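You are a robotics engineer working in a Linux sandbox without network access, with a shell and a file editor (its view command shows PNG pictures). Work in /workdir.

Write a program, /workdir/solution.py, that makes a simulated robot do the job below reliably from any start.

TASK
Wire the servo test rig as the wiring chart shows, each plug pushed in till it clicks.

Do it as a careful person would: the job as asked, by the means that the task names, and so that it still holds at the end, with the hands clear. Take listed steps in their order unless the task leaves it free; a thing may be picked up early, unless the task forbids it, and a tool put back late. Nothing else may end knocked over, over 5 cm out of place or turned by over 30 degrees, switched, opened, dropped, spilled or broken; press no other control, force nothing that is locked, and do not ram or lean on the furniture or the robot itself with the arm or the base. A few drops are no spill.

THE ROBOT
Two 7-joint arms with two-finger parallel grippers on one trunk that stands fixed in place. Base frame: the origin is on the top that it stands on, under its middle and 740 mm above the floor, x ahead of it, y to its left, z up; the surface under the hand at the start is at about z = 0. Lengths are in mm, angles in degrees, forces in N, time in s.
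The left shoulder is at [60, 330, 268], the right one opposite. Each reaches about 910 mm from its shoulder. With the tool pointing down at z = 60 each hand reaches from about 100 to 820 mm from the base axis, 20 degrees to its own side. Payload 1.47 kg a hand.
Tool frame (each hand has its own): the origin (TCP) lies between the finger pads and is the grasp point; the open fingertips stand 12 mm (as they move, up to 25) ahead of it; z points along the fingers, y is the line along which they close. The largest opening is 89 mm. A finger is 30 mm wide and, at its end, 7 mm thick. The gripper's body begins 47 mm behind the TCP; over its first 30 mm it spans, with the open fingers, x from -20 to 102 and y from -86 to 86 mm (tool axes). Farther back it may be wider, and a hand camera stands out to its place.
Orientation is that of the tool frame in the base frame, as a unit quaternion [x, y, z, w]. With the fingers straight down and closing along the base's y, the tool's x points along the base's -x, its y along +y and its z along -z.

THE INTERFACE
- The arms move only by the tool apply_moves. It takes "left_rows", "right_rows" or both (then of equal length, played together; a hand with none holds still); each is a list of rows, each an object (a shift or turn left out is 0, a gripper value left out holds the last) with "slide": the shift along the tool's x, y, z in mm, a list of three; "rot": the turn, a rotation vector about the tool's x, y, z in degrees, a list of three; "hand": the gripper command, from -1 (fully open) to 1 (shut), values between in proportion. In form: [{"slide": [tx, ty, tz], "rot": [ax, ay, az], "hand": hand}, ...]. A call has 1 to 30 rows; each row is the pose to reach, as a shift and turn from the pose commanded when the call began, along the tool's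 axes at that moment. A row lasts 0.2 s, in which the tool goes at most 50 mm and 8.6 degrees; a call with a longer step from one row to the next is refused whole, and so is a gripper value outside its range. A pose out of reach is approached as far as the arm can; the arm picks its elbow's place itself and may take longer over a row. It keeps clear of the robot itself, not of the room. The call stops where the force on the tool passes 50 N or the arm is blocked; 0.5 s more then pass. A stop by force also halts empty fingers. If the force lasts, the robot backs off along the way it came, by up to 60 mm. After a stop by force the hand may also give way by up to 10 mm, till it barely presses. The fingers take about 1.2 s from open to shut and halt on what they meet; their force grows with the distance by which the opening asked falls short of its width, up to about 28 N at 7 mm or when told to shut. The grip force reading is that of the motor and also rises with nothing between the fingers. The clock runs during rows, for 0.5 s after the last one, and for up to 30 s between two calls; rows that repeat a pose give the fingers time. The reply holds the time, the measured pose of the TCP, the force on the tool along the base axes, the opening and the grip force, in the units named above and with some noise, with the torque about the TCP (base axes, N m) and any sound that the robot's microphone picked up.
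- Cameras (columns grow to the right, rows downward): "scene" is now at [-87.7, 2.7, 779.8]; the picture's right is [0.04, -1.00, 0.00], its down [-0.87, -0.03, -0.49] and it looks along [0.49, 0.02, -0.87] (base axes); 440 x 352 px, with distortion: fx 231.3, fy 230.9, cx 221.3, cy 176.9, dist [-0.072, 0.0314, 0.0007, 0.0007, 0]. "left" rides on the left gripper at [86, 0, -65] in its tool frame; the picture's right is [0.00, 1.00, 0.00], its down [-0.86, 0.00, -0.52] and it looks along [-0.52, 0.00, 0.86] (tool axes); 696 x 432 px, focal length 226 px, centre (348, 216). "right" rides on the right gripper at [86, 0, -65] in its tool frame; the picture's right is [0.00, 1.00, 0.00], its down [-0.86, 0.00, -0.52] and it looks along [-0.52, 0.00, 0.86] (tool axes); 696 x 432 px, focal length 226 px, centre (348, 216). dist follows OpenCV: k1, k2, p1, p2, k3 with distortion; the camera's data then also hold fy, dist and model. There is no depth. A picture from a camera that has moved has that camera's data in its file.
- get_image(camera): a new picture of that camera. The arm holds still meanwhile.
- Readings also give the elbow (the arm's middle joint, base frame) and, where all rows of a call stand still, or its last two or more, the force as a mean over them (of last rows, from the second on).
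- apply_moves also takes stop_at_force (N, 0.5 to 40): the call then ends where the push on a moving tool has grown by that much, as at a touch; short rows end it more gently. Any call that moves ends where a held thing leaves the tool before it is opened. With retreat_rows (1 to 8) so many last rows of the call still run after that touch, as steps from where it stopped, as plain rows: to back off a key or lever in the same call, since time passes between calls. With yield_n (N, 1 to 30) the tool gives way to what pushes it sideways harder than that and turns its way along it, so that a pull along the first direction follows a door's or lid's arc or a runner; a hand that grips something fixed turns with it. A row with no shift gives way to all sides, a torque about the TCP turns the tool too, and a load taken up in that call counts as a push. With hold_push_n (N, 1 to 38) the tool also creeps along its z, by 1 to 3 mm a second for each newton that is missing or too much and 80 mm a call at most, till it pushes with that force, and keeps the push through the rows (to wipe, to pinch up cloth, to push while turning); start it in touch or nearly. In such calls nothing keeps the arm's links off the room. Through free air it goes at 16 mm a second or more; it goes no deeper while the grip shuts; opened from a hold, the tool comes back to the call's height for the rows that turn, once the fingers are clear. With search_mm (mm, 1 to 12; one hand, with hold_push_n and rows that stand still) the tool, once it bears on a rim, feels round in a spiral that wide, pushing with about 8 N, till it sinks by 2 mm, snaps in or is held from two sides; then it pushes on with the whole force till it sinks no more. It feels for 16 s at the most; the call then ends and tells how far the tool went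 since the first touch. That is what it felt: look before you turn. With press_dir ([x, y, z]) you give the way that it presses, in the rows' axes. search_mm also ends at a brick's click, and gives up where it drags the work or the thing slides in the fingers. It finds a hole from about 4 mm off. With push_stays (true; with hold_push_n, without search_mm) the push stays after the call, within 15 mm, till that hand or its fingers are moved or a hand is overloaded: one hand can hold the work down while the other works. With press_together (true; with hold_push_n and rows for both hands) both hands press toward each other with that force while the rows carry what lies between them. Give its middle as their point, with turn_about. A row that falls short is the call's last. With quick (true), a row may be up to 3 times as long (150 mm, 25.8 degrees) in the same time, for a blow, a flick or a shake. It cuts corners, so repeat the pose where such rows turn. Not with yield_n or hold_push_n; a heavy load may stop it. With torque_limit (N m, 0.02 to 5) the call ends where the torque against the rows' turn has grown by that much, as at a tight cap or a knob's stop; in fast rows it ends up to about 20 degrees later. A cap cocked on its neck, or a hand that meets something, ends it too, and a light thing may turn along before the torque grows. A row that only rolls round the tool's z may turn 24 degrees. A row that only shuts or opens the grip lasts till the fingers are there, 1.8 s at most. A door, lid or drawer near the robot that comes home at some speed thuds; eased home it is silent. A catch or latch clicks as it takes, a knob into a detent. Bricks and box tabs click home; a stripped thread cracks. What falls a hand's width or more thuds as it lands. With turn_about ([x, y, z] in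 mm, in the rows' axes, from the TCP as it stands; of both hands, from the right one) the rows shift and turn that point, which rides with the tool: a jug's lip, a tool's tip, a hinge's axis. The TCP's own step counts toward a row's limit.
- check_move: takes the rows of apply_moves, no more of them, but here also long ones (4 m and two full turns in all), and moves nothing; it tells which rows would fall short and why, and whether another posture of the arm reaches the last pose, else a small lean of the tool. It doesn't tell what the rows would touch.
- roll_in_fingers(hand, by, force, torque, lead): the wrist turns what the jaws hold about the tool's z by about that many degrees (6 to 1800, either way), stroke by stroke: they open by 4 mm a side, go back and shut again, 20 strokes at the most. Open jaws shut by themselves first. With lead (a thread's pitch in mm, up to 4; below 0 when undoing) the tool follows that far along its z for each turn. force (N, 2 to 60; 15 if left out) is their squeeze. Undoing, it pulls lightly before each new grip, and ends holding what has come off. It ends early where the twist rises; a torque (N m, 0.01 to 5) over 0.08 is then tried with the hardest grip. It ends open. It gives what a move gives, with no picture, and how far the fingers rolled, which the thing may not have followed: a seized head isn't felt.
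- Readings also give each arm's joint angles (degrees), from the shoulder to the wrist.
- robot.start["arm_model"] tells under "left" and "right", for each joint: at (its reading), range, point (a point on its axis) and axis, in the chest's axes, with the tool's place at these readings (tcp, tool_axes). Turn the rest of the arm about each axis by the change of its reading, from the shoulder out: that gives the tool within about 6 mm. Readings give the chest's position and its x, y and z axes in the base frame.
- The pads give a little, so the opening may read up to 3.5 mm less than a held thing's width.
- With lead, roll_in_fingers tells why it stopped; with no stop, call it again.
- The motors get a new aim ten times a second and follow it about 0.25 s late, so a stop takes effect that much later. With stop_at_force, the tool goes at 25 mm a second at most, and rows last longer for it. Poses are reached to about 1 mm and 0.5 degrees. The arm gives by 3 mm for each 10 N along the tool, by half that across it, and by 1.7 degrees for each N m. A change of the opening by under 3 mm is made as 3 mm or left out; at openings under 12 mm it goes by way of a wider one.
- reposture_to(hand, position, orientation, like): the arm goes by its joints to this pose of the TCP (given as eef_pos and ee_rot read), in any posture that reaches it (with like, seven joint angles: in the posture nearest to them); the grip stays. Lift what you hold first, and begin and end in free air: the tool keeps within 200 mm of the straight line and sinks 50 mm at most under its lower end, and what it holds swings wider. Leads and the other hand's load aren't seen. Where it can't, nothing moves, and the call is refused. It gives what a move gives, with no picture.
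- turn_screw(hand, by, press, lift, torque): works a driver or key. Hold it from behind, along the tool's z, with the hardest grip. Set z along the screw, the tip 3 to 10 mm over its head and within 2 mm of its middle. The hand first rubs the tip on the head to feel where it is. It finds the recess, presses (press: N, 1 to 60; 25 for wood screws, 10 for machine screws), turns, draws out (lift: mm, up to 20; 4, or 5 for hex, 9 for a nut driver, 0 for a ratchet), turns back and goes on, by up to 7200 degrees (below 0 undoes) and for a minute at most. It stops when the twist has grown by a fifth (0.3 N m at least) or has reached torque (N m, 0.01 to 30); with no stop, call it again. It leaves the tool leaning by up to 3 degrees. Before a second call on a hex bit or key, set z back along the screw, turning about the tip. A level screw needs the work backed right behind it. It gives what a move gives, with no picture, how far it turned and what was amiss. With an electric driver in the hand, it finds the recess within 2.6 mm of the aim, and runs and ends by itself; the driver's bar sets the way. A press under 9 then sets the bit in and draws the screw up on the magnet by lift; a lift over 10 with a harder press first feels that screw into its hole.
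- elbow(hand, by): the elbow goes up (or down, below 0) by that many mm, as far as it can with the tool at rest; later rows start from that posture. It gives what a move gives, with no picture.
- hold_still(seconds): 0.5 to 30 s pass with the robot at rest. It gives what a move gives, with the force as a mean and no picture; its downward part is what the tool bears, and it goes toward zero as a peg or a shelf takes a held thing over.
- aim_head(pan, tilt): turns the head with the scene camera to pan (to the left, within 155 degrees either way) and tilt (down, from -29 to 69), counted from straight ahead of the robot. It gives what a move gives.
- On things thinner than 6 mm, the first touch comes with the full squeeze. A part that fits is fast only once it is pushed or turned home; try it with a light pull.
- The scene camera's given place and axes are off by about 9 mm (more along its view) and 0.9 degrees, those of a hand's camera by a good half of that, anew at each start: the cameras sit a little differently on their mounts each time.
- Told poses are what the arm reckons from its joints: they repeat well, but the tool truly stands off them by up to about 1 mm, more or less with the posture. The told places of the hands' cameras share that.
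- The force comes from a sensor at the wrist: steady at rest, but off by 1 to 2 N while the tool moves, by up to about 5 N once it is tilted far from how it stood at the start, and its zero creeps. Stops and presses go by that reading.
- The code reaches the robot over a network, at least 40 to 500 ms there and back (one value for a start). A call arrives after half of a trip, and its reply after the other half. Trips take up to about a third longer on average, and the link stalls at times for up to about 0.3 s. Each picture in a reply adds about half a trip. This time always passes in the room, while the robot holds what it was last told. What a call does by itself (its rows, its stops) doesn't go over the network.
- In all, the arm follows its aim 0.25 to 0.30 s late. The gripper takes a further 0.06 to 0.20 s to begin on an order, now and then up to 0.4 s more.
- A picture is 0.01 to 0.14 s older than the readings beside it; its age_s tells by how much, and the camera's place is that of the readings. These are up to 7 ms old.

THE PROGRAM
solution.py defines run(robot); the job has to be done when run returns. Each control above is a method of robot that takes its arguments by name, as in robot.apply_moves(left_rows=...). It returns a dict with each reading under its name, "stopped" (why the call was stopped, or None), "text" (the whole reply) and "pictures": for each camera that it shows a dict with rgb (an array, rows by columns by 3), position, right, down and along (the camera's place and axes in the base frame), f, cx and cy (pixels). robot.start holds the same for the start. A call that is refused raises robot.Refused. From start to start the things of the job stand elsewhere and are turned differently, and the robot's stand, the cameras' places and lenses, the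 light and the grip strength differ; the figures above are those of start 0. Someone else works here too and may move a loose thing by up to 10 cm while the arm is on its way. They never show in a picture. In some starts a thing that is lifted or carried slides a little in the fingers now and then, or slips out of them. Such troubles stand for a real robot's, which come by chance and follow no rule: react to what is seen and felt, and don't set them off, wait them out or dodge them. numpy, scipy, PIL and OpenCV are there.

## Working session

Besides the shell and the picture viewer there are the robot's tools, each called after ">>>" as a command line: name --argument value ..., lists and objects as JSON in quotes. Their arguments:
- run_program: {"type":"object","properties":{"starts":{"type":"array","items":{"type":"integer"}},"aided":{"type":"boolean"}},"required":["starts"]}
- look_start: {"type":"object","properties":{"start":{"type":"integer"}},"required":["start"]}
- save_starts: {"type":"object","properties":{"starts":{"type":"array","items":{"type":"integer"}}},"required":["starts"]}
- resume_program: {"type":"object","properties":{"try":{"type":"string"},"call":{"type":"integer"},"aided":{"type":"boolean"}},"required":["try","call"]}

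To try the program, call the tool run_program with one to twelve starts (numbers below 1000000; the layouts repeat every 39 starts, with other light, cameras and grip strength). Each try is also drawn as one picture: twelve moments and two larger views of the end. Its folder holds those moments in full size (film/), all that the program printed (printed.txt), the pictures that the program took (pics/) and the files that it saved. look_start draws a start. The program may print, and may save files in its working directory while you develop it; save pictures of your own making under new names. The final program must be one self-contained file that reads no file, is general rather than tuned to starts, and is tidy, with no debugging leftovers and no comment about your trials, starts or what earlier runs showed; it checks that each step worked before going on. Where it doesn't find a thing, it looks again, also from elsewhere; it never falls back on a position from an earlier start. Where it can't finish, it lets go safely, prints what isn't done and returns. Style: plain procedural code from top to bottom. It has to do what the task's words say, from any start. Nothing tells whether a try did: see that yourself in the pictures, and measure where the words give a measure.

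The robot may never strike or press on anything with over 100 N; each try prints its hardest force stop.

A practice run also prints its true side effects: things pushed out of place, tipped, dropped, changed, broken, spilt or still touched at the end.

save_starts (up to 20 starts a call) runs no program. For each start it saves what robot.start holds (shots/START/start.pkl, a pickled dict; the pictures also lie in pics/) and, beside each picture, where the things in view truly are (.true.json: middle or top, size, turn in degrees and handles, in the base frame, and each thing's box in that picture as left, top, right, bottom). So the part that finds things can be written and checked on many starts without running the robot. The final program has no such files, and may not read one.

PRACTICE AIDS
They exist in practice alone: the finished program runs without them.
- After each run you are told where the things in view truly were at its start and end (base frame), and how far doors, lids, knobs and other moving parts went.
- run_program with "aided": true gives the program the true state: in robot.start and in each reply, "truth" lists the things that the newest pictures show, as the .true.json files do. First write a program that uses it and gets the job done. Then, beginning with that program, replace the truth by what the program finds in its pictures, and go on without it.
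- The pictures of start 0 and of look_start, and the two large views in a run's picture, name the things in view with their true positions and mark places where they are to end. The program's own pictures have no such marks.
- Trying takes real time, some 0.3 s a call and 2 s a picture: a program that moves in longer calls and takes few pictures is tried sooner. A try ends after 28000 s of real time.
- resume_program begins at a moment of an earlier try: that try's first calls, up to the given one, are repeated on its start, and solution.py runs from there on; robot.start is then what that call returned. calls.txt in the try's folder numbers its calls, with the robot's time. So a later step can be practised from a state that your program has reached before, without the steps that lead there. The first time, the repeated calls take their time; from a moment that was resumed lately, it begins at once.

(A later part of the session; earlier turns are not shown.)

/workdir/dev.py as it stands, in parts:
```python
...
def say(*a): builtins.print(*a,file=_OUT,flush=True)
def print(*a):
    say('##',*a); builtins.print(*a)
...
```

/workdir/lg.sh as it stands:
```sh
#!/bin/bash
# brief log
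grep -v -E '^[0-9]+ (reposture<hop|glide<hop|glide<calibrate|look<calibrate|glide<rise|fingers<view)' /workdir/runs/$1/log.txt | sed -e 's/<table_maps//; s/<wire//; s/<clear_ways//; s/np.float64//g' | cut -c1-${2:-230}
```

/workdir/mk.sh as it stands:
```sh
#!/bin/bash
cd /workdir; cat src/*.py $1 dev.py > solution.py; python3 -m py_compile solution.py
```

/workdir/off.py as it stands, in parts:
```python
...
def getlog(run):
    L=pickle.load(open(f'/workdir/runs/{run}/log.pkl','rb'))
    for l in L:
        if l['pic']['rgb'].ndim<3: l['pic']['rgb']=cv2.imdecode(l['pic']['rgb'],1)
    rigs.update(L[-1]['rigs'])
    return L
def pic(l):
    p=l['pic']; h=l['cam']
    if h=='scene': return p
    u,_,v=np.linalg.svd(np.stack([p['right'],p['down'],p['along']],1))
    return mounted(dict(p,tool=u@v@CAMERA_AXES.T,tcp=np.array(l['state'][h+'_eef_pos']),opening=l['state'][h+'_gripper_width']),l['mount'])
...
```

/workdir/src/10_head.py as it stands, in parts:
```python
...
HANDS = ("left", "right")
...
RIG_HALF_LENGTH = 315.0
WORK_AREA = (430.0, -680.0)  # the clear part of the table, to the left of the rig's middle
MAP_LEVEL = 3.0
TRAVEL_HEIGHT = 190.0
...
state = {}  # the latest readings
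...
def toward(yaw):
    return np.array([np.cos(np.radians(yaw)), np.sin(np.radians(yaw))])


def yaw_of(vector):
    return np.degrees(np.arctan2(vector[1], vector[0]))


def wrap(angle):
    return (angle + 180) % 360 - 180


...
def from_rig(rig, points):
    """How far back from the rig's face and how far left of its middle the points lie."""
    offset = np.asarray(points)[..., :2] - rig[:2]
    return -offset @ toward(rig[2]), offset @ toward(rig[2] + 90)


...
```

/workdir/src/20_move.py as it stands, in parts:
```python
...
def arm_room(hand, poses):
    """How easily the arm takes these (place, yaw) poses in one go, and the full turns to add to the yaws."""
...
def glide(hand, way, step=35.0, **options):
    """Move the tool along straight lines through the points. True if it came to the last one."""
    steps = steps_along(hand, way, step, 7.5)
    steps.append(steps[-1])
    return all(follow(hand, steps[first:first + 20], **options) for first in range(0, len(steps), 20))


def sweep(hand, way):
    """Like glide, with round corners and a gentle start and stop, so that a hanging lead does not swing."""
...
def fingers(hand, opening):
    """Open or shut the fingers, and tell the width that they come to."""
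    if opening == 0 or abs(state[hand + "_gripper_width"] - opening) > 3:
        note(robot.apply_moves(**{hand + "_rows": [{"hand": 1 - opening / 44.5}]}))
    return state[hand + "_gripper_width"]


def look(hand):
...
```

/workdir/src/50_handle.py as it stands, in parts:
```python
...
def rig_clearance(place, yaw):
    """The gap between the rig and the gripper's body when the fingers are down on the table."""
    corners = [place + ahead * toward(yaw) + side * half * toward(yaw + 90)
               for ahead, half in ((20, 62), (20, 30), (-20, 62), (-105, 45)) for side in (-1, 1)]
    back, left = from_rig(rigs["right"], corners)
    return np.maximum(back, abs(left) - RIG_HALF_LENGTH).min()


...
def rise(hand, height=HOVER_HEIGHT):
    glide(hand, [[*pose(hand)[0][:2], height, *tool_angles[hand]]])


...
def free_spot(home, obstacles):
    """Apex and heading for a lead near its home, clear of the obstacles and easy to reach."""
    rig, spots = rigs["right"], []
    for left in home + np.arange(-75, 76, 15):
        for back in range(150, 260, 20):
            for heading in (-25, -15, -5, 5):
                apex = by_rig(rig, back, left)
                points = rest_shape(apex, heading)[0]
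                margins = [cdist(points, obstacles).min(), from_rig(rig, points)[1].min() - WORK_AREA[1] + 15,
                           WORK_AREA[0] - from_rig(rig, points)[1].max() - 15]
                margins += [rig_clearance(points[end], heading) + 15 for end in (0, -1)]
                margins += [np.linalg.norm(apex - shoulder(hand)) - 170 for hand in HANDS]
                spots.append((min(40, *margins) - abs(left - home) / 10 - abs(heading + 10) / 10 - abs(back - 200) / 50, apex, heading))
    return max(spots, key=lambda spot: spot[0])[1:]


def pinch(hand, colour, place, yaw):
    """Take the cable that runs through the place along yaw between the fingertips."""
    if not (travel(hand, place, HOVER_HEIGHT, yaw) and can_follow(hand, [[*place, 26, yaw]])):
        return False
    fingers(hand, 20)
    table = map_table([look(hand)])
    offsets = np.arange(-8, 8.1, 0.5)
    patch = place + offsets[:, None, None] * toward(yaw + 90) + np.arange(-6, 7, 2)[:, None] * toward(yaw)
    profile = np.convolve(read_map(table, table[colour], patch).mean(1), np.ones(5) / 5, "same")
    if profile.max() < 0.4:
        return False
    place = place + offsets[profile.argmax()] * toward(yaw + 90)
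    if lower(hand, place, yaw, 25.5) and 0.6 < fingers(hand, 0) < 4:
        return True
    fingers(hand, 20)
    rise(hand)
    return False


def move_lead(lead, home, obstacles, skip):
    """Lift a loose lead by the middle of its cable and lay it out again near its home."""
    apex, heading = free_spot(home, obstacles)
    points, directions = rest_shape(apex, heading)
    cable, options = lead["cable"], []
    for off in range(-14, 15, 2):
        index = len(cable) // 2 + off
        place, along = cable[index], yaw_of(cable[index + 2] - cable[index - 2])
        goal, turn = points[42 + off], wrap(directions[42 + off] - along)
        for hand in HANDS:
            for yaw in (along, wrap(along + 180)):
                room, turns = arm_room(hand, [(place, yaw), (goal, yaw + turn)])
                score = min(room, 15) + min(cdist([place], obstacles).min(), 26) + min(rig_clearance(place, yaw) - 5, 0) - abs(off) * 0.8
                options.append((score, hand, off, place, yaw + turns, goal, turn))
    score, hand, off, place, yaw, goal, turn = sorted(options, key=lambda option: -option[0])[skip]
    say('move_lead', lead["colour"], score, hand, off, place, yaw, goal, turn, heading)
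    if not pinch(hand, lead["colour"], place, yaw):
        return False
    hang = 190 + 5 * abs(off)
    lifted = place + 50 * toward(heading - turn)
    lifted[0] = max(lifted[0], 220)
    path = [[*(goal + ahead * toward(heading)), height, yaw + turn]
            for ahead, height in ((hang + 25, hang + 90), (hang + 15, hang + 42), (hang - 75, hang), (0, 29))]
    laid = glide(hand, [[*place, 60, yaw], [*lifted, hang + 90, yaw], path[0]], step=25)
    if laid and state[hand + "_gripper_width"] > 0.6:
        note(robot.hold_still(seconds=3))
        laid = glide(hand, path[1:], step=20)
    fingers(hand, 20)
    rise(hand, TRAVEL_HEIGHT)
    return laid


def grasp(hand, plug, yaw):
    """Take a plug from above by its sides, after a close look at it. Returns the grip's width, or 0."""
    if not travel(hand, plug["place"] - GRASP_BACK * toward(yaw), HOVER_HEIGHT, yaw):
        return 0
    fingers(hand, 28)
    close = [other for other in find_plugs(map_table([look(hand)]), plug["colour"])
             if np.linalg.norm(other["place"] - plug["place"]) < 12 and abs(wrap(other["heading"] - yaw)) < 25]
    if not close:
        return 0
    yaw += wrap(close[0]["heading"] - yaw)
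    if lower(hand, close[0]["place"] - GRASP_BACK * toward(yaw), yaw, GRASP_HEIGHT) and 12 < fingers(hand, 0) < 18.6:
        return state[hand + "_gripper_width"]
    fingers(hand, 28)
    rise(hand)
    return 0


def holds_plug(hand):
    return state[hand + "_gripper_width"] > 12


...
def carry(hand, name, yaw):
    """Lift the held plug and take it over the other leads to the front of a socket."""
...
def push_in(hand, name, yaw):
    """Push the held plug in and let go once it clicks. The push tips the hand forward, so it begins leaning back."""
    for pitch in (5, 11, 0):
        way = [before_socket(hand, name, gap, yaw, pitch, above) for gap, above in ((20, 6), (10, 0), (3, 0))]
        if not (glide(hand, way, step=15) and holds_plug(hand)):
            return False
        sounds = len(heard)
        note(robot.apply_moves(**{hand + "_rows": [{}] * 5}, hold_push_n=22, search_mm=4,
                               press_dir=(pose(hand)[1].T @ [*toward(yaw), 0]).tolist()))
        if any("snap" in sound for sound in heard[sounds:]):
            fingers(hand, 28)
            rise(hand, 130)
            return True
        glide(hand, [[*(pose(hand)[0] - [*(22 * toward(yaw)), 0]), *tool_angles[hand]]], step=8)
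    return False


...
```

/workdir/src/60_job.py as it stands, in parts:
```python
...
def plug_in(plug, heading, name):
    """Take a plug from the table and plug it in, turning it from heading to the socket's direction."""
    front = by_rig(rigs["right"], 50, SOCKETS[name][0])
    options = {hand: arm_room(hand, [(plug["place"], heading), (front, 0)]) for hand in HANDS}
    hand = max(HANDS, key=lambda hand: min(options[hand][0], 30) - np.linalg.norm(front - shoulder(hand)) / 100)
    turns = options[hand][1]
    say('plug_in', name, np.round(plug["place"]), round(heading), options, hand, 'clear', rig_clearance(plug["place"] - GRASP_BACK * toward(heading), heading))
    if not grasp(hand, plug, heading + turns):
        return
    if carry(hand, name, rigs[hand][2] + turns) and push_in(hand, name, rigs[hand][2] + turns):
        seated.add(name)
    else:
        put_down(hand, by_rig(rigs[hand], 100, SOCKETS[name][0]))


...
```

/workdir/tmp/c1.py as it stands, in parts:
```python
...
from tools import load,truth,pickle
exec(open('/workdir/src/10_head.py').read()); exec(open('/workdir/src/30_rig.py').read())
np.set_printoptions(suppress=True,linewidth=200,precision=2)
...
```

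View /workdir/runs/019_start31/film.png

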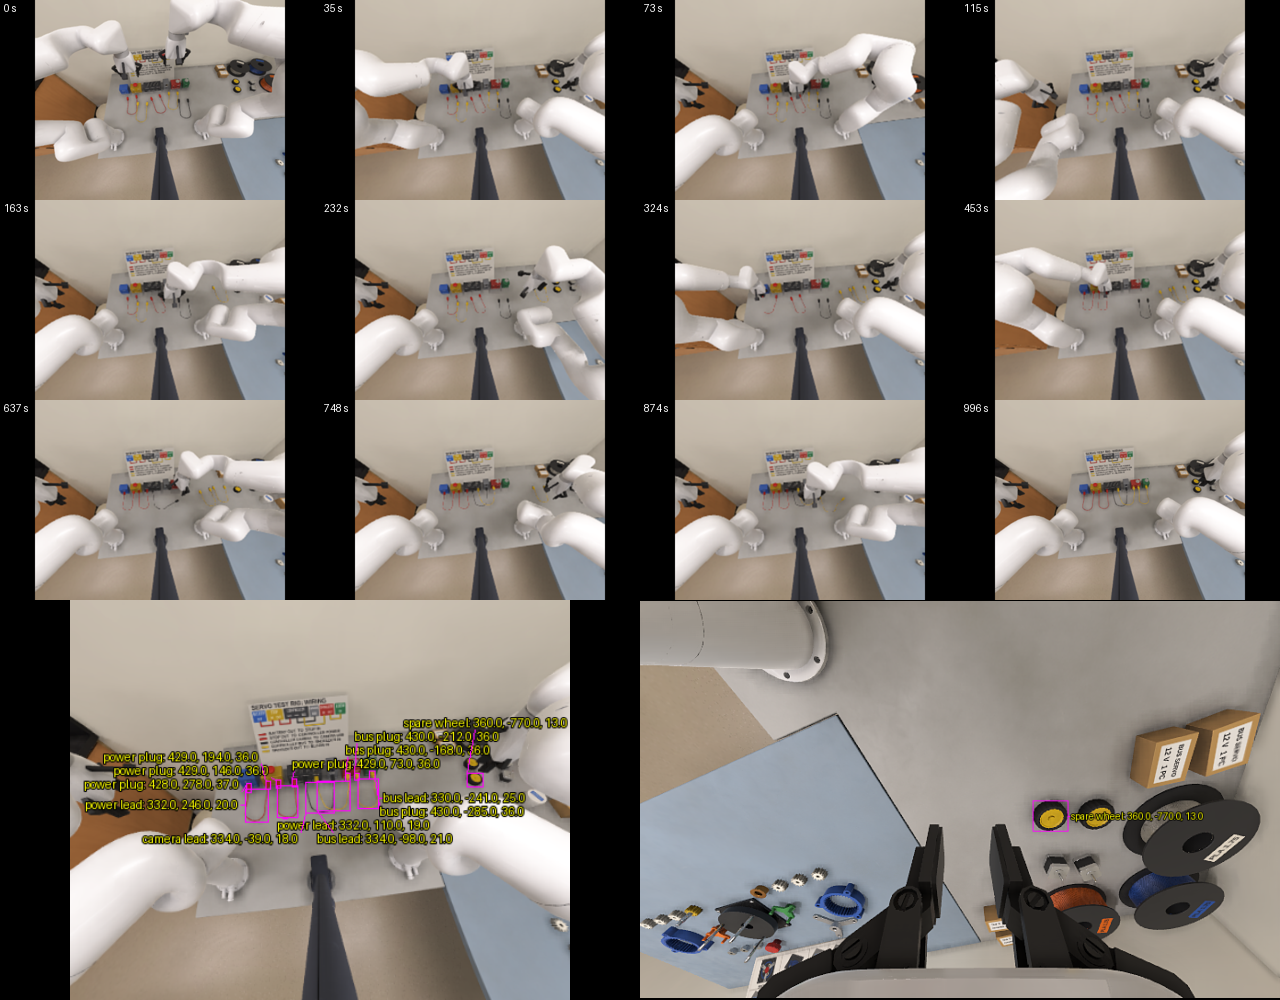

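```bash
cd /workdir && cat > tmp/g1.py <<'E'
exec(open('/workdir/off.py').read())
for run in sys.argv[1:]:
  L=getlog(run)
  for i,l in enumerate(L):
    if 'grasp' in l['tag'] and l['truth']:
        p=pic(l); T=[q for q in l['truth'] if 'plug' in q['name']]
        q=min(T,key=lambda q:np.linalg.norm(np.array(q['centre'][:2])-p['tcp'][:2]))
        print(run,i,l['n'],{k:v for k,v in q.items() if k not in('box','size')})
E
python3 tmp/g1.py 019_start31 019_start0 019_start2 019_start15; for s in 0 2 15; do ./lg.sh 019_start$s 200 | grep -E 'push_in<plug_in [lr]|plug_in [a-z]+ [A-Z]|##' | grep -v -E 'glide<|fingers<'; done
```

```text
019_start31 43 205 {'name': 'power plug', 'centre': [387.0, 255.0, 7.0], 'yaw': -82.0, 'tilt': 90, 'foot_top_z': [0.0, 14.0]}
019_start31 45 229 {'name': 'power plug', 'centre': [399.0, 177.0, 7.0], 'yaw': -96.0, 'tilt': 90, 'foot_top_z': [0.0, 14.0]}
019_start31 47 254 {'name': 'power plug', 'centre': [360.0, 41.0, 7.0], 'yaw': -75.0, 'tilt': 90, 'foot_top_z': [0.0, 14.0]}
019_start31 49 272 {'name': 'power plug', 'centre': [384.0, -26.0, 7.0], 'yaw': -127.0, 'tilt': 90, 'foot_top_z': [0.0, 14.0]}
019_start31 51 296 {'name': 'camera plug', 'centre': [310.0, -196.0, 7.0], 'yaw': -94.0, 'tilt': 90, 'foot_top_z': [0.0, 14.0]}
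019_start31 58 351 {'name': 'camera plug', 'centre': [349.0, 24.0, 7.0], 'yaw': -82.0, 'tilt': 90, 'foot_top_z': [0.0, 14.0]}
019_start31 60 372 {'name': 'camera plug', 'centre': [310.0, -179.0, 7.0], 'yaw': -158.0, 'tilt': 90, 'foot_top_z': [0.0, 14.0]}
019_start31 62 392 {'name': 'bus plug', 'centre': [380.0, -410.0, 7.0], 'yaw': -84.0, 'tilt': 90, 'foot_top_z': [0.0, 14.0]}
019_start31 64 410 {'name': 'bus plug', 'centre': [294.0, -235.0, 7.0], 'yaw': -162.0, 'tilt': 90, 'foot_top_z': [0.0, 14.0]}
019_start31 71 454 {'name': 'bus plug', 'centre': [408.0, -553.0, 7.0], 'yaw': -87.0, 'tilt': 90, 'foot_top_z': [0.0, 14.0]}
019_start31 78 508 {'name': 'bus plug', 'centre': [349.0, -211.0, 7.0], 'yaw': -80.0, 'tilt': 90, 'foot_top_z': [0.0, 14.0]}
019_start31 80 533 {'name': 'bus plug', 'centre': [304.0, -413.0, 7.0], 'yaw': -153.0, 'tilt': 90, 'foot_top_z': [0.0, 14.0]}
## Stopped: the loose leads cannot all be made out
## Not plugged: battery OUT, stop IN, stop OUT, controller POWER, controller CAMERA, controller BUS, camera USB, shoulder IN, shoulder OUT, elbow IN
## Stopped: the loose leads cannot all be made out
## Not plugged: battery OUT, stop IN, stop OUT, controller POWER, controller CAMERA, controller BUS, camera USB, shoulder IN, shoulder OUT, elbow IN
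## Stopped: the loose leads cannot all be made out
## Not plugged: battery OUT, stop IN, stop OUT, controller POWER, controller CAMERA, controller BUS, camera USB, shoulder IN, shoulder OUT, elbow IN
```

```bash
cd /workdir && python3 - <<'E'
import re
p='src/50_handle.py'; s=open(p).read()
a=s.index('def move_lead'); b=s.index('def grasp')
s=s[:a]+'''def move_lead(lead, home, obstacles, skip):
    """Lift a loose lead by its cable, as near the middle as can be, and lay it out again near its home."""
    apex, heading = free_spot(home, obstacles)
    cable, options = lead["cable"], []
    for off in range(-14, 15, 2):
        index = len(cable) // 2 + off
        place, along = cable[index], yaw_of(cable[index + 2] - cable[index - 2])
        goal, direction = apex - 1.5 * off * toward(heading + 90), heading + 2.5 * off
        turn = wrap(direction - 90 - along)
        for hand in HANDS:
            for yaw in (along, wrap(along + 180)):
                room, turns = arm_room(hand, [(place, yaw), (goal, yaw + turn)])
                score = min(room, 15) + min(cdist([place], obstacles).min(), 26) + min(rig_clearance(place, yaw) - 5, 0) - abs(off) * 0.8
                options.append((score, hand, off, place, yaw + turns, goal, direction, turn))
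    score, hand, off, place, yaw, goal, direction, turn = sorted(options, key=lambda option: -option[0])[skip]
    say('move_lead', lead["colour"], round(score), hand, off, np.round(place), round(yaw), np.round(goal), round(turn), heading)
    if not pinch(hand, lead["colour"], place, yaw):
        return False
    hang = 190 + 5 * abs(off)
    onward = toward(yaw_of((cable[0] + cable[-1]) / 2 - place))
    up = [[*(place + ahead * onward), height, yaw] for ahead, height in ((0, 60), (22, 120), (90, 192), (135, 220), (140, hang + 90))]
    down = [[*(goal + ahead * toward(direction)), height, yaw + turn]
            for ahead, height in ((hang + 25, hang + 90), (hang + 15, hang + 42), (hang - 75, hang), (0, 29))]
    laid = all(sweep(hand, way) and state[hand + "_gripper_width"] > 0.6 for way in (up, down[:1], down[1:]))
    fingers(hand, 20)
    rise(hand, TRAVEL_HEIGHT)
    return laid


'''+s[b:]
s=s.replace("0.6 < fingers(hand, 0) < 4:","0.6 < fingers(hand, 0) < 4.8:")
s=s.replace("from_rig(rig, points)[1].min() - WORK_AREA[1] + 15,","from_rig(rig, points)[1].min() - WORK_AREA[1] - 30,")
open(p,'w').write(s)
p='src/10_head.py'; s=open(p).read()
s=s.replace("WORK_AREA = (430.0, -680.0)","WORK_AREA = (430.0, -715.0)")
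open(p,'w').write(s)
p='src/60_job.py'; s=open(p).read()
s=s.replace('''        return
    if carry(hand''','''        return
    look(hand)
    if carry(hand''')
open(p,'w').write(s)
p='src/50_handle.py'; s=open(p).read()
s=s.replace('''        if not (glide(hand, way, step=15) and holds_plug(hand)):
            return False
''','''        if not (glide(hand, way[:1], step=15) and holds_plug(hand)):
            return False
        look(hand)
        if not (glide(hand, way[1:], step=15) and holds_plug(hand)):
            return False
''')
open(p,'w').write(s)
E
./mk.sh
```

```text
(no output)
```

>>> run_program --starts '[31,0,2,15,9,22]' --aided true

```text
start 31: the program ran to its end; ended at 750 s after 472 calls; force stops 0; side effects: none; picture: runs/022_start31/film.png
truly, at the start (base frame, mm): power lead middle [275.0, -23.0, 3.0]; power plug middle [360.0, 41.0, 7.0], turned -75.0 degrees; power plug middle [381.0, -36.0, 7.0], turned -75.0 degrees; bus lead middle [221.0, 134.0, 3.0]; bus plug middle [326.0, 162.0, 7.0], turned -97.0 degrees; bus plug middle [316.0, 82.0, 7.0], turned -97.0 degrees; camera lead middle [208.0, -229.0, 3.0]; camera plug middle [310.0, -196.0, 7.0], turned -94.0 degrees; camera plug middle [304.0, -276.0, 7.0], turned -94.0 degrees; power lead middle [294.0, 212.0, 3.0]; power plug middle [387.0, 255.0, 7.0], turned -82.0 degrees; power plug middle [398.0, 175.0, 7.0], turned -82.0 degrees; bus lead middle [295.0, -142.0, 3.0]; bus plug middle [398.0, -120.0, 7.0], turned -96.0 degrees; bus plug middle [390.0, -200.0, 7.0], turned -96.0 degrees; wiring chart middle [630.0, 16.0, 133.0], turned -89.0 degrees
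truly, at the end (base frame, mm): power lead middle [332.0, 110.0, 19.0]; power plug middle [429.0, 146.0, 36.0], turned -90.0 degrees; power plug middle [429.0, 73.0, 36.0], turned -90.0 degrees; bus lead middle [334.0, -97.0, 24.0]; bus plug middle [431.0, -27.0, 36.0], turned -90.0 degrees; bus plug middle [430.0, -168.0, 36.0], turned -90.0 degrees; camera lead middle [333.0, -39.0, 18.0]; camera plug middle [428.0, 23.0, 36.0], turned -90.0 degrees; camera plug middle [428.0, -101.0, 36.0], turned -90.0 degrees; power lead middle [332.0, 246.0, 18.0]; power plug middle [427.0, 278.0, 35.0], turned -90.0 degrees; power plug middle [429.0, 194.0, 36.0], turned -90.0 degrees; bus lead middle [332.0, -241.0, 22.0]; bus plug middle [430.0, -212.0, 36.0], turned -90.0 degrees; bus plug middle [430.0, -285.0, 36.0], turned -90.0 degrees; spare wheel middle [360.0, -770.0, 13.0], turned 40.0 degrees
All ten plugs have clicked home.

start 0: the program ran to its end; ended at 767 s after 476 calls; force stops 0; side effects: none; picture: runs/022_start0/film.png
truly, at the start (base frame, mm): power lead middle [257.0, 71.0, 3.0]; power plug middle [363.0, 88.0, 7.0], turned -103.0 degrees; power plug middle [345.0, 10.0, 7.0], turned -103.0 degrees; bus lead middle [233.0, 224.0, 4.0]; bus plug middle [343.0, 212.0, 8.0], turned -119.0 degrees; bus plug middle [301.0, 143.0, 7.0], turned -117.0 degrees; camera lead middle [216.0, -237.0, 3.0]; camera plug middle [291.0, -160.0, 7.0], turned -66.0 degrees; camera plug middle [323.0, -234.0, 7.0], turned -66.0 degrees; power lead middle [228.0, 240.0, 5.0]; power plug middle [262.0, 333.0, 7.0], turned -50.0 degrees; power plug middle [344.0, 275.0, 7.0], turned -60.0 degrees; bus lead middle [290.0, -72.0, 3.0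]; bus plug middle [394.0, -42.0, 7.0], turned -96.0 degrees; bus plug middle [387.0, -122.0, 7.0], turned -96.0 degrees; wiring chart middle [625.0, 50.0, 133.0], turned -90.0 degrees
truly, at the end (base frame, mm): power lead middle [332.0, 160.0, 18.0]; power plug middle [429.0, 196.0, 36.0], turned -90.0 degrees; power plug middle [429.0, 123.0, 36.0], turned -90.0 degrees; bus lead middle [335.0, -44.0, 21.0]; bus plug middle [430.0, 23.0, 36.0], turned -90.0 degrees; bus plug middle [430.0, -118.0, 36.0], turned -90.0 degrees; camera lead middle [333.0, 11.0, 19.0]; camera plug middle [428.0, 73.0, 37.0], turned -90.0 degrees; camera plug middle [428.0, -51.0, 36.0], turned -90.0 degrees; power lead middle [332.0, 287.0, 19.0]; power plug middle [429.0, 328.0, 37.0], turned -90.0 degrees; power plug middle [429.0, 244.0, 36.0], turned -90.0 degrees; bus lead middle [331.0, -198.0, 20.0]; bus plug middle [430.0, -162.0, 36.0], turned -90.0 degrees; bus plug middle [430.0, -235.0, 36.0], turned -90.0 degrees; spare wheel middle [360.0, -720.0, 13.0], turned 40.0 degrees
All ten plugs have clicked home.

start 2: the program ran to its end; ended at 799 s after 442 calls; force stops 0; side effects: none; picture: runs/022_start2/film.png
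truly, at the start (base frame, mm): power lead middle [240.0, -11.0, 3.0]; power plug middle [328.0, 49.0, 7.0], turned -78.0 degrees; power plug middle [345.0, -29.0, 7.0], turned -78.0 degrees; bus lead middle [292.0, 137.0, 3.0]; bus plug middle [393.0, 177.0, 7.0], turned -90.0 degrees; bus plug middle [392.0, 97.0, 7.0], turned -90.0 degrees; camera lead middle [254.0, -287.0, 3.0]; camera plug middle [355.0, -251.0, 7.0], turned -92.0 degrees; camera plug middle [351.0, -331.0, 7.0], turned -92.0 degrees; power lead middle [274.0, 333.0, 3.0]; power plug middle [381.0, 330.0, 7.0], turned -114.0 degrees; power plug middle [349.0, 257.0, 7.0], turned -114.0 degrees; bus lead middle [288.0, -140.0, 3.0]; bus plug middle [389.0, -100.0, 7.0], turned -91.0 degrees; bus plug middle [389.0, -180.0, 7.0], turned -91.0 degrees; wiring chart middle [625.0, 0.0, 133.0], turned -90.0 degrees
truly, at the end (base frame, mm): power lead middle [332.0, 110.0, 19.0]; power plug middle [429.0, 146.0, 36.0], turned -90.0 degrees; power plug middle [429.0, 73.0, 36.0], turned -90.0 degrees; bus lead middle [334.0, -97.0, 21.0]; bus plug middle [430.0, -27.0, 36.0], turned -90.0 degrees; bus plug middle [430.0, -168.0, 36.0], turned -90.0 degrees; camera lead middle [333.0, -39.0, 18.0]; camera plug middle [428.0, 23.0, 36.0], turned -90.0 degrees; camera plug middle [428.0, -101.0, 36.0], turned -90.0 degrees; power lead middle [332.0, 235.0, 19.0]; power plug middle [429.0, 278.0, 36.0], turned -90.0 degrees; power plug middle [429.0, 194.0, 36.0], turned -90.0 degrees; bus lead middle [331.0, -249.0, 30.0]; bus plug middle [431.0, -212.0, 36.0], turned -90.0 degrees; bus plug middle [431.0, -285.0, 36.0], turned -90.0 degrees; spare wheel middle [360.0, -770.0, 13.0], turned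 40.0 degrees
All ten plugs have clicked home.

start 15: the program ran to its end; ended at 1084 s after 577 calls; force stops 2, the hardest at 58 N; side effects: none; picture: runs/022_start15/film.png
truly, at the start (base frame, mm): power lead middle [247.0, -12.0, 4.0]; power plug middle [353.0, -20.0, 7.0], turned -115.0 degrees; power plug middle [318.0, -92.0, 7.0], turned -116.0 degrees; bus lead middle [229.0, 69.0, 5.0]; bus plug middle [327.0, 119.0, 7.0], turned -85.0 degrees; bus plug middle [332.0, 40.0, 8.0], turned -83.0 degrees; camera lead middle [260.0, -331.0, 4.0]; camera plug middle [346.0, -289.0, 8.0], turned -92.0 degrees; camera plug middle [371.0, -360.0, 7.0], turned -84.0 degrees; power lead middle [207.0, 123.0, 3.0]; power plug middle [307.0, 163.0, 7.0], turned -90.0 degrees; power plug middle [306.0, 83.0, 7.0], turned -89.0 degrees; bus lead middle [255.0, -239.0, 5.0]; bus plug middle [342.0, -160.0, 7.0], turned -67.0 degrees; bus plug middle [353.0, -239.0, 7.0], turned -63.0 degrees; wiring chart middle [623.0, -49.0, 133.0], turned -88.0 degrees
truly, at the end (base frame, mm): power lead middle [330.0, 60.0, 28.0]; power plug middle [429.0, 23.0, 36.0], turned 90.0 degrees; power plug middle [429.0, 96.0, 36.0], turned 90.0 degrees; bus lead middle [334.0, -147.0, 23.0]; bus plug middle [430.0, -77.0, 36.0], turned -90.0 degrees; bus plug middle [431.0, -218.0, 36.0], turned -90.0 degrees; camera lead middle [334.0, -88.0, 18.0]; camera plug middle [429.0, -27.0, 36.0], turned -90.0 degrees; camera plug middle [428.0, -151.0, 36.0], turned -90.0 degrees; power lead middle [332.0, 187.0, 18.0]; power plug middle [429.0, 228.0, 36.0], turned -90.0 degrees; power plug middle [429.0, 144.0, 36.0], turned -90.0 degrees; bus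 lead middle [332.0, -297.0, 20.0]; bus plug middle [430.0, -262.0, 36.0], turned -90.0 degrees; bus plug middle [430.0, -335.0, 37.0], turned -90.0 degrees; spare wheel middle [360.0, -820.0, 13.0], turned 40.0 degrees
All ten plugs have clicked home.

start 9: the program ran to its end; ended at 716 s after 402 calls; force stops 0; side effects: none; picture: runs/022_start9/film.png
truly, at the start (base frame, mm): power lead middle [259.0, 69.0, 4.0]; power plug middle [364.0, 46.0, 7.0], turned -125.0 degrees; power plug middle [316.0, -21.0, 7.0], turned -125.0 degrees; bus lead middle [240.0, 83.0, 3.0]; bus plug middle [304.0, 175.0, 7.0], turned -53.0 degrees; bus plug middle [342.0, 106.0, 7.0], turned -59.0 degrees; camera lead middle [248.0, -330.0, 3.0]; camera plug middle [321.0, -252.0, 7.0], turned -65.0 degrees; camera plug middle [355.0, -325.0, 7.0], turned -65.0 degrees; power lead middle [304.0, 336.0, 3.0]; power plug middle [411.0, 339.0, 7.0], turned -111.0 degrees; power plug middle [382.0, 264.0, 7.0], turned -111.0 degrees; bus lead middle [293.0, -76.0, 3.0]; bus plug middle [390.0, -16.0, 7.0], turned -91.0 degrees; bus plug middle [388.0, -96.0, 7.0], turned -91.0 degrees; wiring chart middle [623.0, -5.0, 133.0], turned -92.0 degrees
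truly, at the end (base frame, mm): power lead middle [297.0, 117.0, 31.0]; power plug middle [376.0, 60.0, 9.0], turned 176.0 degrees; power plug middle [359.0, 48.0, 13.0], turned -49.0 degrees; bus lead middle [348.0, -418.0, 4.0]; bus plug middle [459.0, -390.0, 7.0], turned -99.0 degrees; bus plug middle [433.0, -485.0, 7.0], turned -99.0 degrees; camera lead middle [248.0, -330.0, 3.0]; camera plug middle [321.0, -252.0, 7.0], turned -65.0 degrees; camera plug middle [355.0, -325.0, 7.0], turned -65.0 degrees; power lead middle [304.0, 336.0, 3.0]; power plug middle [411.0, 339.0, 7.0], turned -111.0 degrees; power plug middle [382.0, 264.0, 7.0], turned -111.0 degrees; bus lead middle [306.0, -582.0, 3.0]; bus plug middle [387.0, -497.0, 7.0], turned -87.0 degrees; bus plug middle [411.0, -618.0, 7.0], turned -96.0 degrees; spare wheel middle [360.0, -770.0, 13.0], turned 40.0 degrees
Stopped: the loose leads cannot all be made out
Not plugged: battery OUT, stop IN, stop OUT, controller POWER, controller CAMERA, controller BUS, camera USB, shoulder IN, shoulder OUT, elbow IN

start 22: the program ran to its end; ended at 1222 s after 753 calls; force stops 3, the hardest at 60 N; side effects: none; picture: runs/022_start22/film.png
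truly, at the start (base frame, mm): power lead middle [234.0, 101.0, 4.0]; power plug middle [341.0, 149.0, 7.0], turned -82.0 degrees; power plug middle [322.0, 65.0, 7.0], turned -83.0 degrees; bus lead middle [236.0, 248.0, 3.0]; bus plug middle [338.0, 275.0, 7.0], turned -96.0 degrees; bus plug middle [335.0, 206.0, 7.0], turned -95.0 degrees; camera lead middle [292.0, -159.0, 3.0]; camera plug middle [398.0, -143.0, 7.0], turned -103.0 degrees; camera plug middle [379.0, -221.0, 7.0], turned -103.0 degrees; power lead middle [273.0, 341.0, 3.0]; power plug middle [356.0, 409.0, 7.0], turned -72.0 degrees; power plug middle [380.0, 332.0, 7.0], turned -75.0 degrees; bus lead middle [228.0, 11.0, 4.0]; bus plug middle [325.0, 23.0, 7.0], turned -111.0 degrees; bus plug middle [323.0, -61.0, 7.0], turned -109.0 degrees; wiring chart middle [625.0, 102.0, 133.0], turned -88.0 degrees
truly, at the end (base frame, mm): power lead middle [332.0, 204.0, 23.0]; power plug middle [429.0, 173.0, 36.0], turned 90.0 degrees; power plug middle [429.0, 246.0, 36.0], turned 90.0 degrees; bus lead middle [335.0, 9.0, 18.0]; bus plug middle [430.0, 73.0, 36.0], turned -90.0 degrees; bus plug middle [430.0, -68.0, 36.0], turned -90.0 degrees; camera lead middle [334.0, 61.0, 18.0]; camera plug middle [428.0, 123.0, 36.0], turned -90.0 degrees; camera plug middle [429.0, -1.0, 36.0], turned -90.0 degrees; power lead middle [332.0, 334.0, 18.0]; power plug middle [429.0, 378.0, 35.0], turned -90.0 degrees; power plug middle [429.0, 294.0, 36.0], turned -90.0 degrees; bus lead middle [332.0, -148.0, 19.0]; bus plug middle [430.0, -112.0, 36.0], turned -90.0 degrees; bus plug middle [431.0, -185.0, 36.0], turned -90.0 degrees; spare wheel middle [360.0, -670.0, 13.0], turned 40.0 degrees
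All ten plugs have clicked home.
```

```bash
cd /workdir && cat > ev.py <<'E'
import sys,re,glob
# compact story of a run: decisions, pushes and anything unusual
for run in sys.argv[1:]:
  for d in sorted(glob.glob('/workdir/runs/'+run)):
    print('==',d.split('/')[-1]); out=[]; pic=None
    for l in open(d+'/log.txt'):
        l=l.strip().replace('np.float64','').replace('np.float32','').replace('array','')
        m=re.match(r'(\d+) (\S+) PIC (\d+)',l)
        if m:
            pic=m[3]
            if 'find_loose' in m[2] and (not out or not out[-1].startswith('S')): out.append('S'+pic)
            continue
        if l.startswith('move_lead'): out.append('\n  '+l[:90]+' @'+pic); continue
        if l.startswith('plug_in'):
            w=re.match(r'plug_in (.*?) (\[.*?\]) (\S+) .* (left|right) clear (\S+)',l); out.append('\n  %s %s h%s %s c%d @%s'%(w[1],w[2].replace('.',''),w[3],w[4][0],float(w[5]),pic)); continue
        if l.startswith('tail'):
            c=re.findall(r'\((\d+), \(\[[^\]]*\]\), True',l)
            if not c or int(c[0])>30: out.append('TAIL?'+pic+l[4:110])
            continue
        if l.startswith('##'): out.append('\n  '+l[:100]); continue
        if not l[:1].isdigit(): out.append('\n  '+l[:150]); continue
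        n,where=l.split()[:2]
        if where.startswith('push_in'):
            g=re.search(r"\['(\[.*?\])",l); out.append('ok' if 'snap' in l else 'push#%s%s'%(n,(g[1] if g else '').replace(' ','')))
        elif where.startswith('fingers<') and re.search(r' w (\S+) (2\d|3\d)\.',l):
            w=float(re.search(r' w (\S+)',l)[1])
            if not (16<w<18 or 2.5<w<4.5): out.append('WIDTH#%s:%s'%(n,w))
        elif 'REFUSED' in l: out.append('REFUSED#%s(%s)'%(n,where[:30]))
        elif 'check' in l.split()[2]:
            if 'every row' not in l: out.append('SHORT#'+n)
        elif l.endswith(']') and "['" in l and not where.startswith('fingers<push_in'):
            out.append('\n   !#%s %s %s F%s %s'%(n,where[:32],' '.join(l.split()[2:8]),re.search(r' F (\S+ \S+ \S+)',l)[1],l[l.index("['"):][:150]))
        elif 'ELBOW' in l and float(l.split('ELBOW')[1].strip(' []').split(',')[2].split(']')[0])<250: out.append('ELBOW#'+n)
    print(' '.join(out))
E
python3 ev.py '022_start*'
```

```text
== 022_start0
S20 
  move_lead yellow 41 right 0 [229. -67.] -100 [ 252. -550.] 15 5 @24 S26 
  move_lead yellow 31 right -12 [230. 272.] -196 [ 251. -397.] 81 5 @30 REFUSED#132(reposture<hop<travel<pinch) S31 
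  move_lead yellow 30 right -14 [237. 268.] -203 [ 251. -394.] 83 5 @35 S37 
  battery OUT [269 325] h75 l c109 @42 ok 
  stop IN [392 276] h6 l c28 @46 ok 
  stop OUT [362  90] h-12 l c51 @50 ok 
  controller POWER [349  18] h-47 l c37 @54 ok 
  controller CAMERA [ 290 -160] h26 l c111 @58 push#312[2.2,-0.2,0.5] push#318[1.0,2.4,1.7] ok 
  camera USB [ 314 -129] h-68 r c64 @64 ok 
  controller BUS [ 352 -338] h24 r c88 @68 ok 
  shoulder IN [ 331 -190] h-63 r c49 @72 ok S77 
  shoulder OUT [ 396 -480] h6 r c152 @81 ok 
  elbow IN [ 320 -368] h-60 r c80 @85 ok 
  ## All ten plugs have clicked home.
== 022_start15
S20 
  move_lead yellow 31 right -12 [ 227. -207.] -157 [ 250. -632.] 42 5 @24 S26 
  move_lead yellow 39 right 2 [172.  51.] -73 [ 212. -473.] -7 5 @35 
   !#160 follow<<genexpr><glide<lower r 171.4 50.3 25.2 yaw -72 F0.1 0.2 0.4 ['stopped in row 5 (right hand): the force on the tool changed by as much as was asked'] S37 
  move_lead yellow 39 right 2 [171.  51.] -252 [ 212. -473.] -8 5 @46 S48 
  move_lead red 41 left 0 [342. 128.] -20 [192. -30.] 96 -15 @57 S59 
  battery OUT [307 164] h1 l c119 @69 ok 
  stop IN [320  85] h-50 l c65 @73 ok 
  stop OUT [358 -26] h-13 l c55 @77 ok 
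  controller POWER [ 313 -114] h-66 l c66 @81 ok 
  controller CAMERA [ 398 -241] h-20 r c8 @85 ok 
  camera USB [ 335 -235] h-62 r c45 @89 ok 
  controller BUS [ 358 -392] h9 r c63 @93 ok 
  shoulder IN [ 306 -287] h-64 r c73 @97 ok 
  shoulder OUT [ 336 -547] h45 r c139 @101 ok 
  elbow IN [ 337 -466] h-59 r c64 @105 ok 
  ## All ten plugs have clicked home.
== 022_start2
S20 
  move_lead yellow 41 right 0 [ 228. -143.] -92 [ 253. -600.] 7 5 @24 S26 
  move_lead yellow 41 right 0 [232. 136.] -94 [ 253. -465.] 9 5 @30 S32 
  stop IN [349 257] h-23 l c54 @37 ok 
  battery OUT [386 324] h22 l c19 @41 ok 
  stop OUT [329  49] h11 l c86 @45 ok 
  controller POWER [353 -23] h-44 l c35 @49 ok 
  controller CAMERA [ 355 -251] h-2 r c69 @53 ok 
  camera USB [ 320 -186] h-66 r c60 @57 ok 
  controller BUS [ 395 -393] h8 r c41 @61 ok 
  shoulder IN [ 300 -234] h-69 r c79 @65 ok S70 
  shoulder OUT [ 400 -537] h4 r c159 @74 ok 
  elbow IN [ 316 -436] h-64 r c82 @78 ok 
  ## All ten plugs have clicked home.
== 022_start22
S20 
  move_lead yellow 41 right 0 [169.  17.] -94 [ 253. -500.] 9 5 @24 S26 
  move_lead yellow 41 right 0 [176. 247.] -92 [ 273. -365.] 7 5 @30 REFUSED#134(reposture<hop<travel<pinch) S31 
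  move_lead yellow 41 right 0 [176. 251.] -277 [ 273. -365.] 12 5 @35 REFUSED#161(reposture<hop<travel<pinch) S36 
  move_lead yellow 39 right -2 [178. 261.] -108 [ 272. -362.] 18 5 @40 REFUSED#188(reposture<hop<travel<pinch) S41 
  move_lead yellow 39 right -2 [177. 256.] -283 [ 272. -362.] 13 5 @45 REFUSED#215(reposture<hop<travel<pinch) S46 
  move_lead yellow 39 right 2 [176. 236.] -78 [ 273. -368.] -2 5 @50 REFUSED#242(reposture<hop<travel<pinch) S51 
  move_lead yellow 39 right 2 [175. 241.] -260 [ 273. -368.] 0 5 @55 REFUSED#269(reposture<hop<travel<pinch) S56 
  move_lead yellow 38 right -4 [180. 265.] -114 [ 272. -359.] 19 5 @60 REFUSED#296(reposture<hop<travel<pinch) S61 
  move_lead yellow 38 right -4 [180. 266.] -292 [ 272. -359.] 16 5 @65 REFUSED#323(reposture<hop<travel<pinch) S66 
  move_lead yellow 38 right 4 [178. 231.] -250 [ 273. -371.] -5 5 @70 REFUSED#350(reposture<hop<travel<pinch) S71 
  stop IN [380 335] h14 l c31 @76 ok 
  battery OUT [358 411] h23 l c45 @80 push#416[12.9,-0.2,-0.6] push#422 push#428[0.7,-4.6,-0.4] 
   !#432 follow<<genexpr><glide<put_down l 343.7 378.7 30.5 yaw 0 F0.4 0.0 1.1 ['stopped in row 4 (left hand): the force on the tool changed by as much as was asked'] 
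  battery OUT [348 383] h30 l c49 @86 ok 
  stop OUT [305  54] h-63 l c75 @90 
   !#471 follow<<genexpr><glide<lower l 304.3 56.8 26.6 yaw -63 F-0.1 -0.3 1.0 ['stopped in row 4 (left hand): the force on the tool changed by as much as was asked'] 
  stop OUT [305  53] h-63 l c75 @92 
   !#484 follow<<genexpr><glide<lower l 304.2 56.9 26.8 yaw -63 F0.1 -0.2 0.5 ['stopped in row 4 (left hand): the force on the tool changed by as much as was asked'] 
  stop OUT [305  53] h-63 l c75 @94 ok 
  controller POWER [351 132] h-34 l c43 @98 ok 
  controller CAMERA [ 397 -143] h-13 l c16 @102 ok 
  camera USB [336 -82] h-59 r c45 @106 ok 
  shoulder IN [334 207] h-4 l c88 @110 ok 
  controller BUS [362 193] h49 l c23 @114 push#634[5.7,-1.0,2.6] push#640[9.4,-1.3,5.2] push#646[5.5,-1.2,4.4] 
  controller BUS [346  75] h23 l c58 @120 ok S125 
  shoulder OUT [ 402 -440] h1 r c162 @129 ok 
  elbow IN [ 318 -325] h-68 r c76 @133 ok 
  ## All ten plugs have clicked home.
== 022_start31
S20 
  move_lead yellow 41 right 0 [ 234. -133.] -100 [ 252. -600.] 15 5 @24 S26 
  move_lead yellow 41 right 0 [159. 137.] -98 [ 252. -465.] 13 5 @30 REFUSED#133(reposture<hop<travel<pinch) REFUSED#134(reposture<hop<travel<view) S31 
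  move_lead yellow 41 right 0 [159. 138.] -277 [ 252. -465.] 12 5 @35 S37 
  battery OUT [387 256] h7 l c32 @42 ok 
  stop IN [399 178] h-2 l c26 @46 ok 
  stop OUT [360  40] h15 l c51 @50 ok 
  controller POWER [383 -25] h-35 l c11 @54 ok 
  controller CAMERA [ 309 -196] h-3 l c114 @58 ok 
  camera USB [ 302 -183] h-71 r c77 @62 ok 
  controller BUS [ 398 -395] h6 r c35 @66 ok 
  shoulder IN [ 305 -230] h-67 r c74 @70 ok S75 
  shoulder OUT [ 399 -537] h9 r c158 @79 ok 
  elbow IN [ 314 -410] h-60 r c76 @83 ok 
  ## All ten plugs have clicked home.
== 022_start9
S20 
  move_lead yellow 41 right 0 [232. -88.] -101 [ 253. -600.] 16 5 @24 
   !#100 follow<<genexpr><glide<lower r 231.7 -88.5 25.5 yaw -101 F0.1 -0.5 0.0 ['stopped in row 5 (right hand): the force on the tool changed by as much as was asked'] S26 
  move_lead yellow 41 right 0 [232. -88.] -281 [ 253. -600.] 16 5 @30 S32 
  move_lead yellow 31 right 0 [190.  48.] -59 [ 293. -420.] -36 -5 @36 
   !#176 follow<<genexpr><glide<lower r 190.1 48.5 28.9 yaw -59 F0.2 -0.1 1.2 ['stopped in row 4 (right hand): the force on the tool changed by as much as was asked'] S38 
  move_lead yellow 32 right 0 [189.  48.] -242 [ 293. -420.] -33 -5 @42 
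   !#214 follow<<genexpr><glide<lower r 190.8 49.8 29.2 yaw 118 F-0.6 0.0 1.4 ['stopped in row 4 (right hand): the force on the tool changed by as much as was asked'] S44 
  move_lead yellow 32 right 0 [190.  49.] -62 [ 293. -420.] -33 -5 @48 
   !#252 follow<<genexpr><glide<lower r 189.6 48.9 28.9 yaw -62 F-0.1 -0.4 1.4 ['stopped in row 4 (right hand): the force on the tool changed by as much as was asked'] S50 
  move_lead yellow 31 right 0 [190.  49.] -241 [ 293. -420.] -34 -5 @54 
   !#290 follow<<genexpr><glide<lower r 190.5 50.7 29.2 yaw 118 F-0.4 -0.3 1.3 ['stopped in row 4 (right hand): the force on the tool changed by as much as was asked'] S56 
  move_lead yellow 31 right 4 [203.  35.] -31 [ 292. -426.] -54 -5 @60 S62 
  ## Stopped: the loose leads cannot all be made out 
  ## Not plugged: battery OUT, stop IN, stop OUT, controller POWER, controller CAMERA, controller BUS,
```

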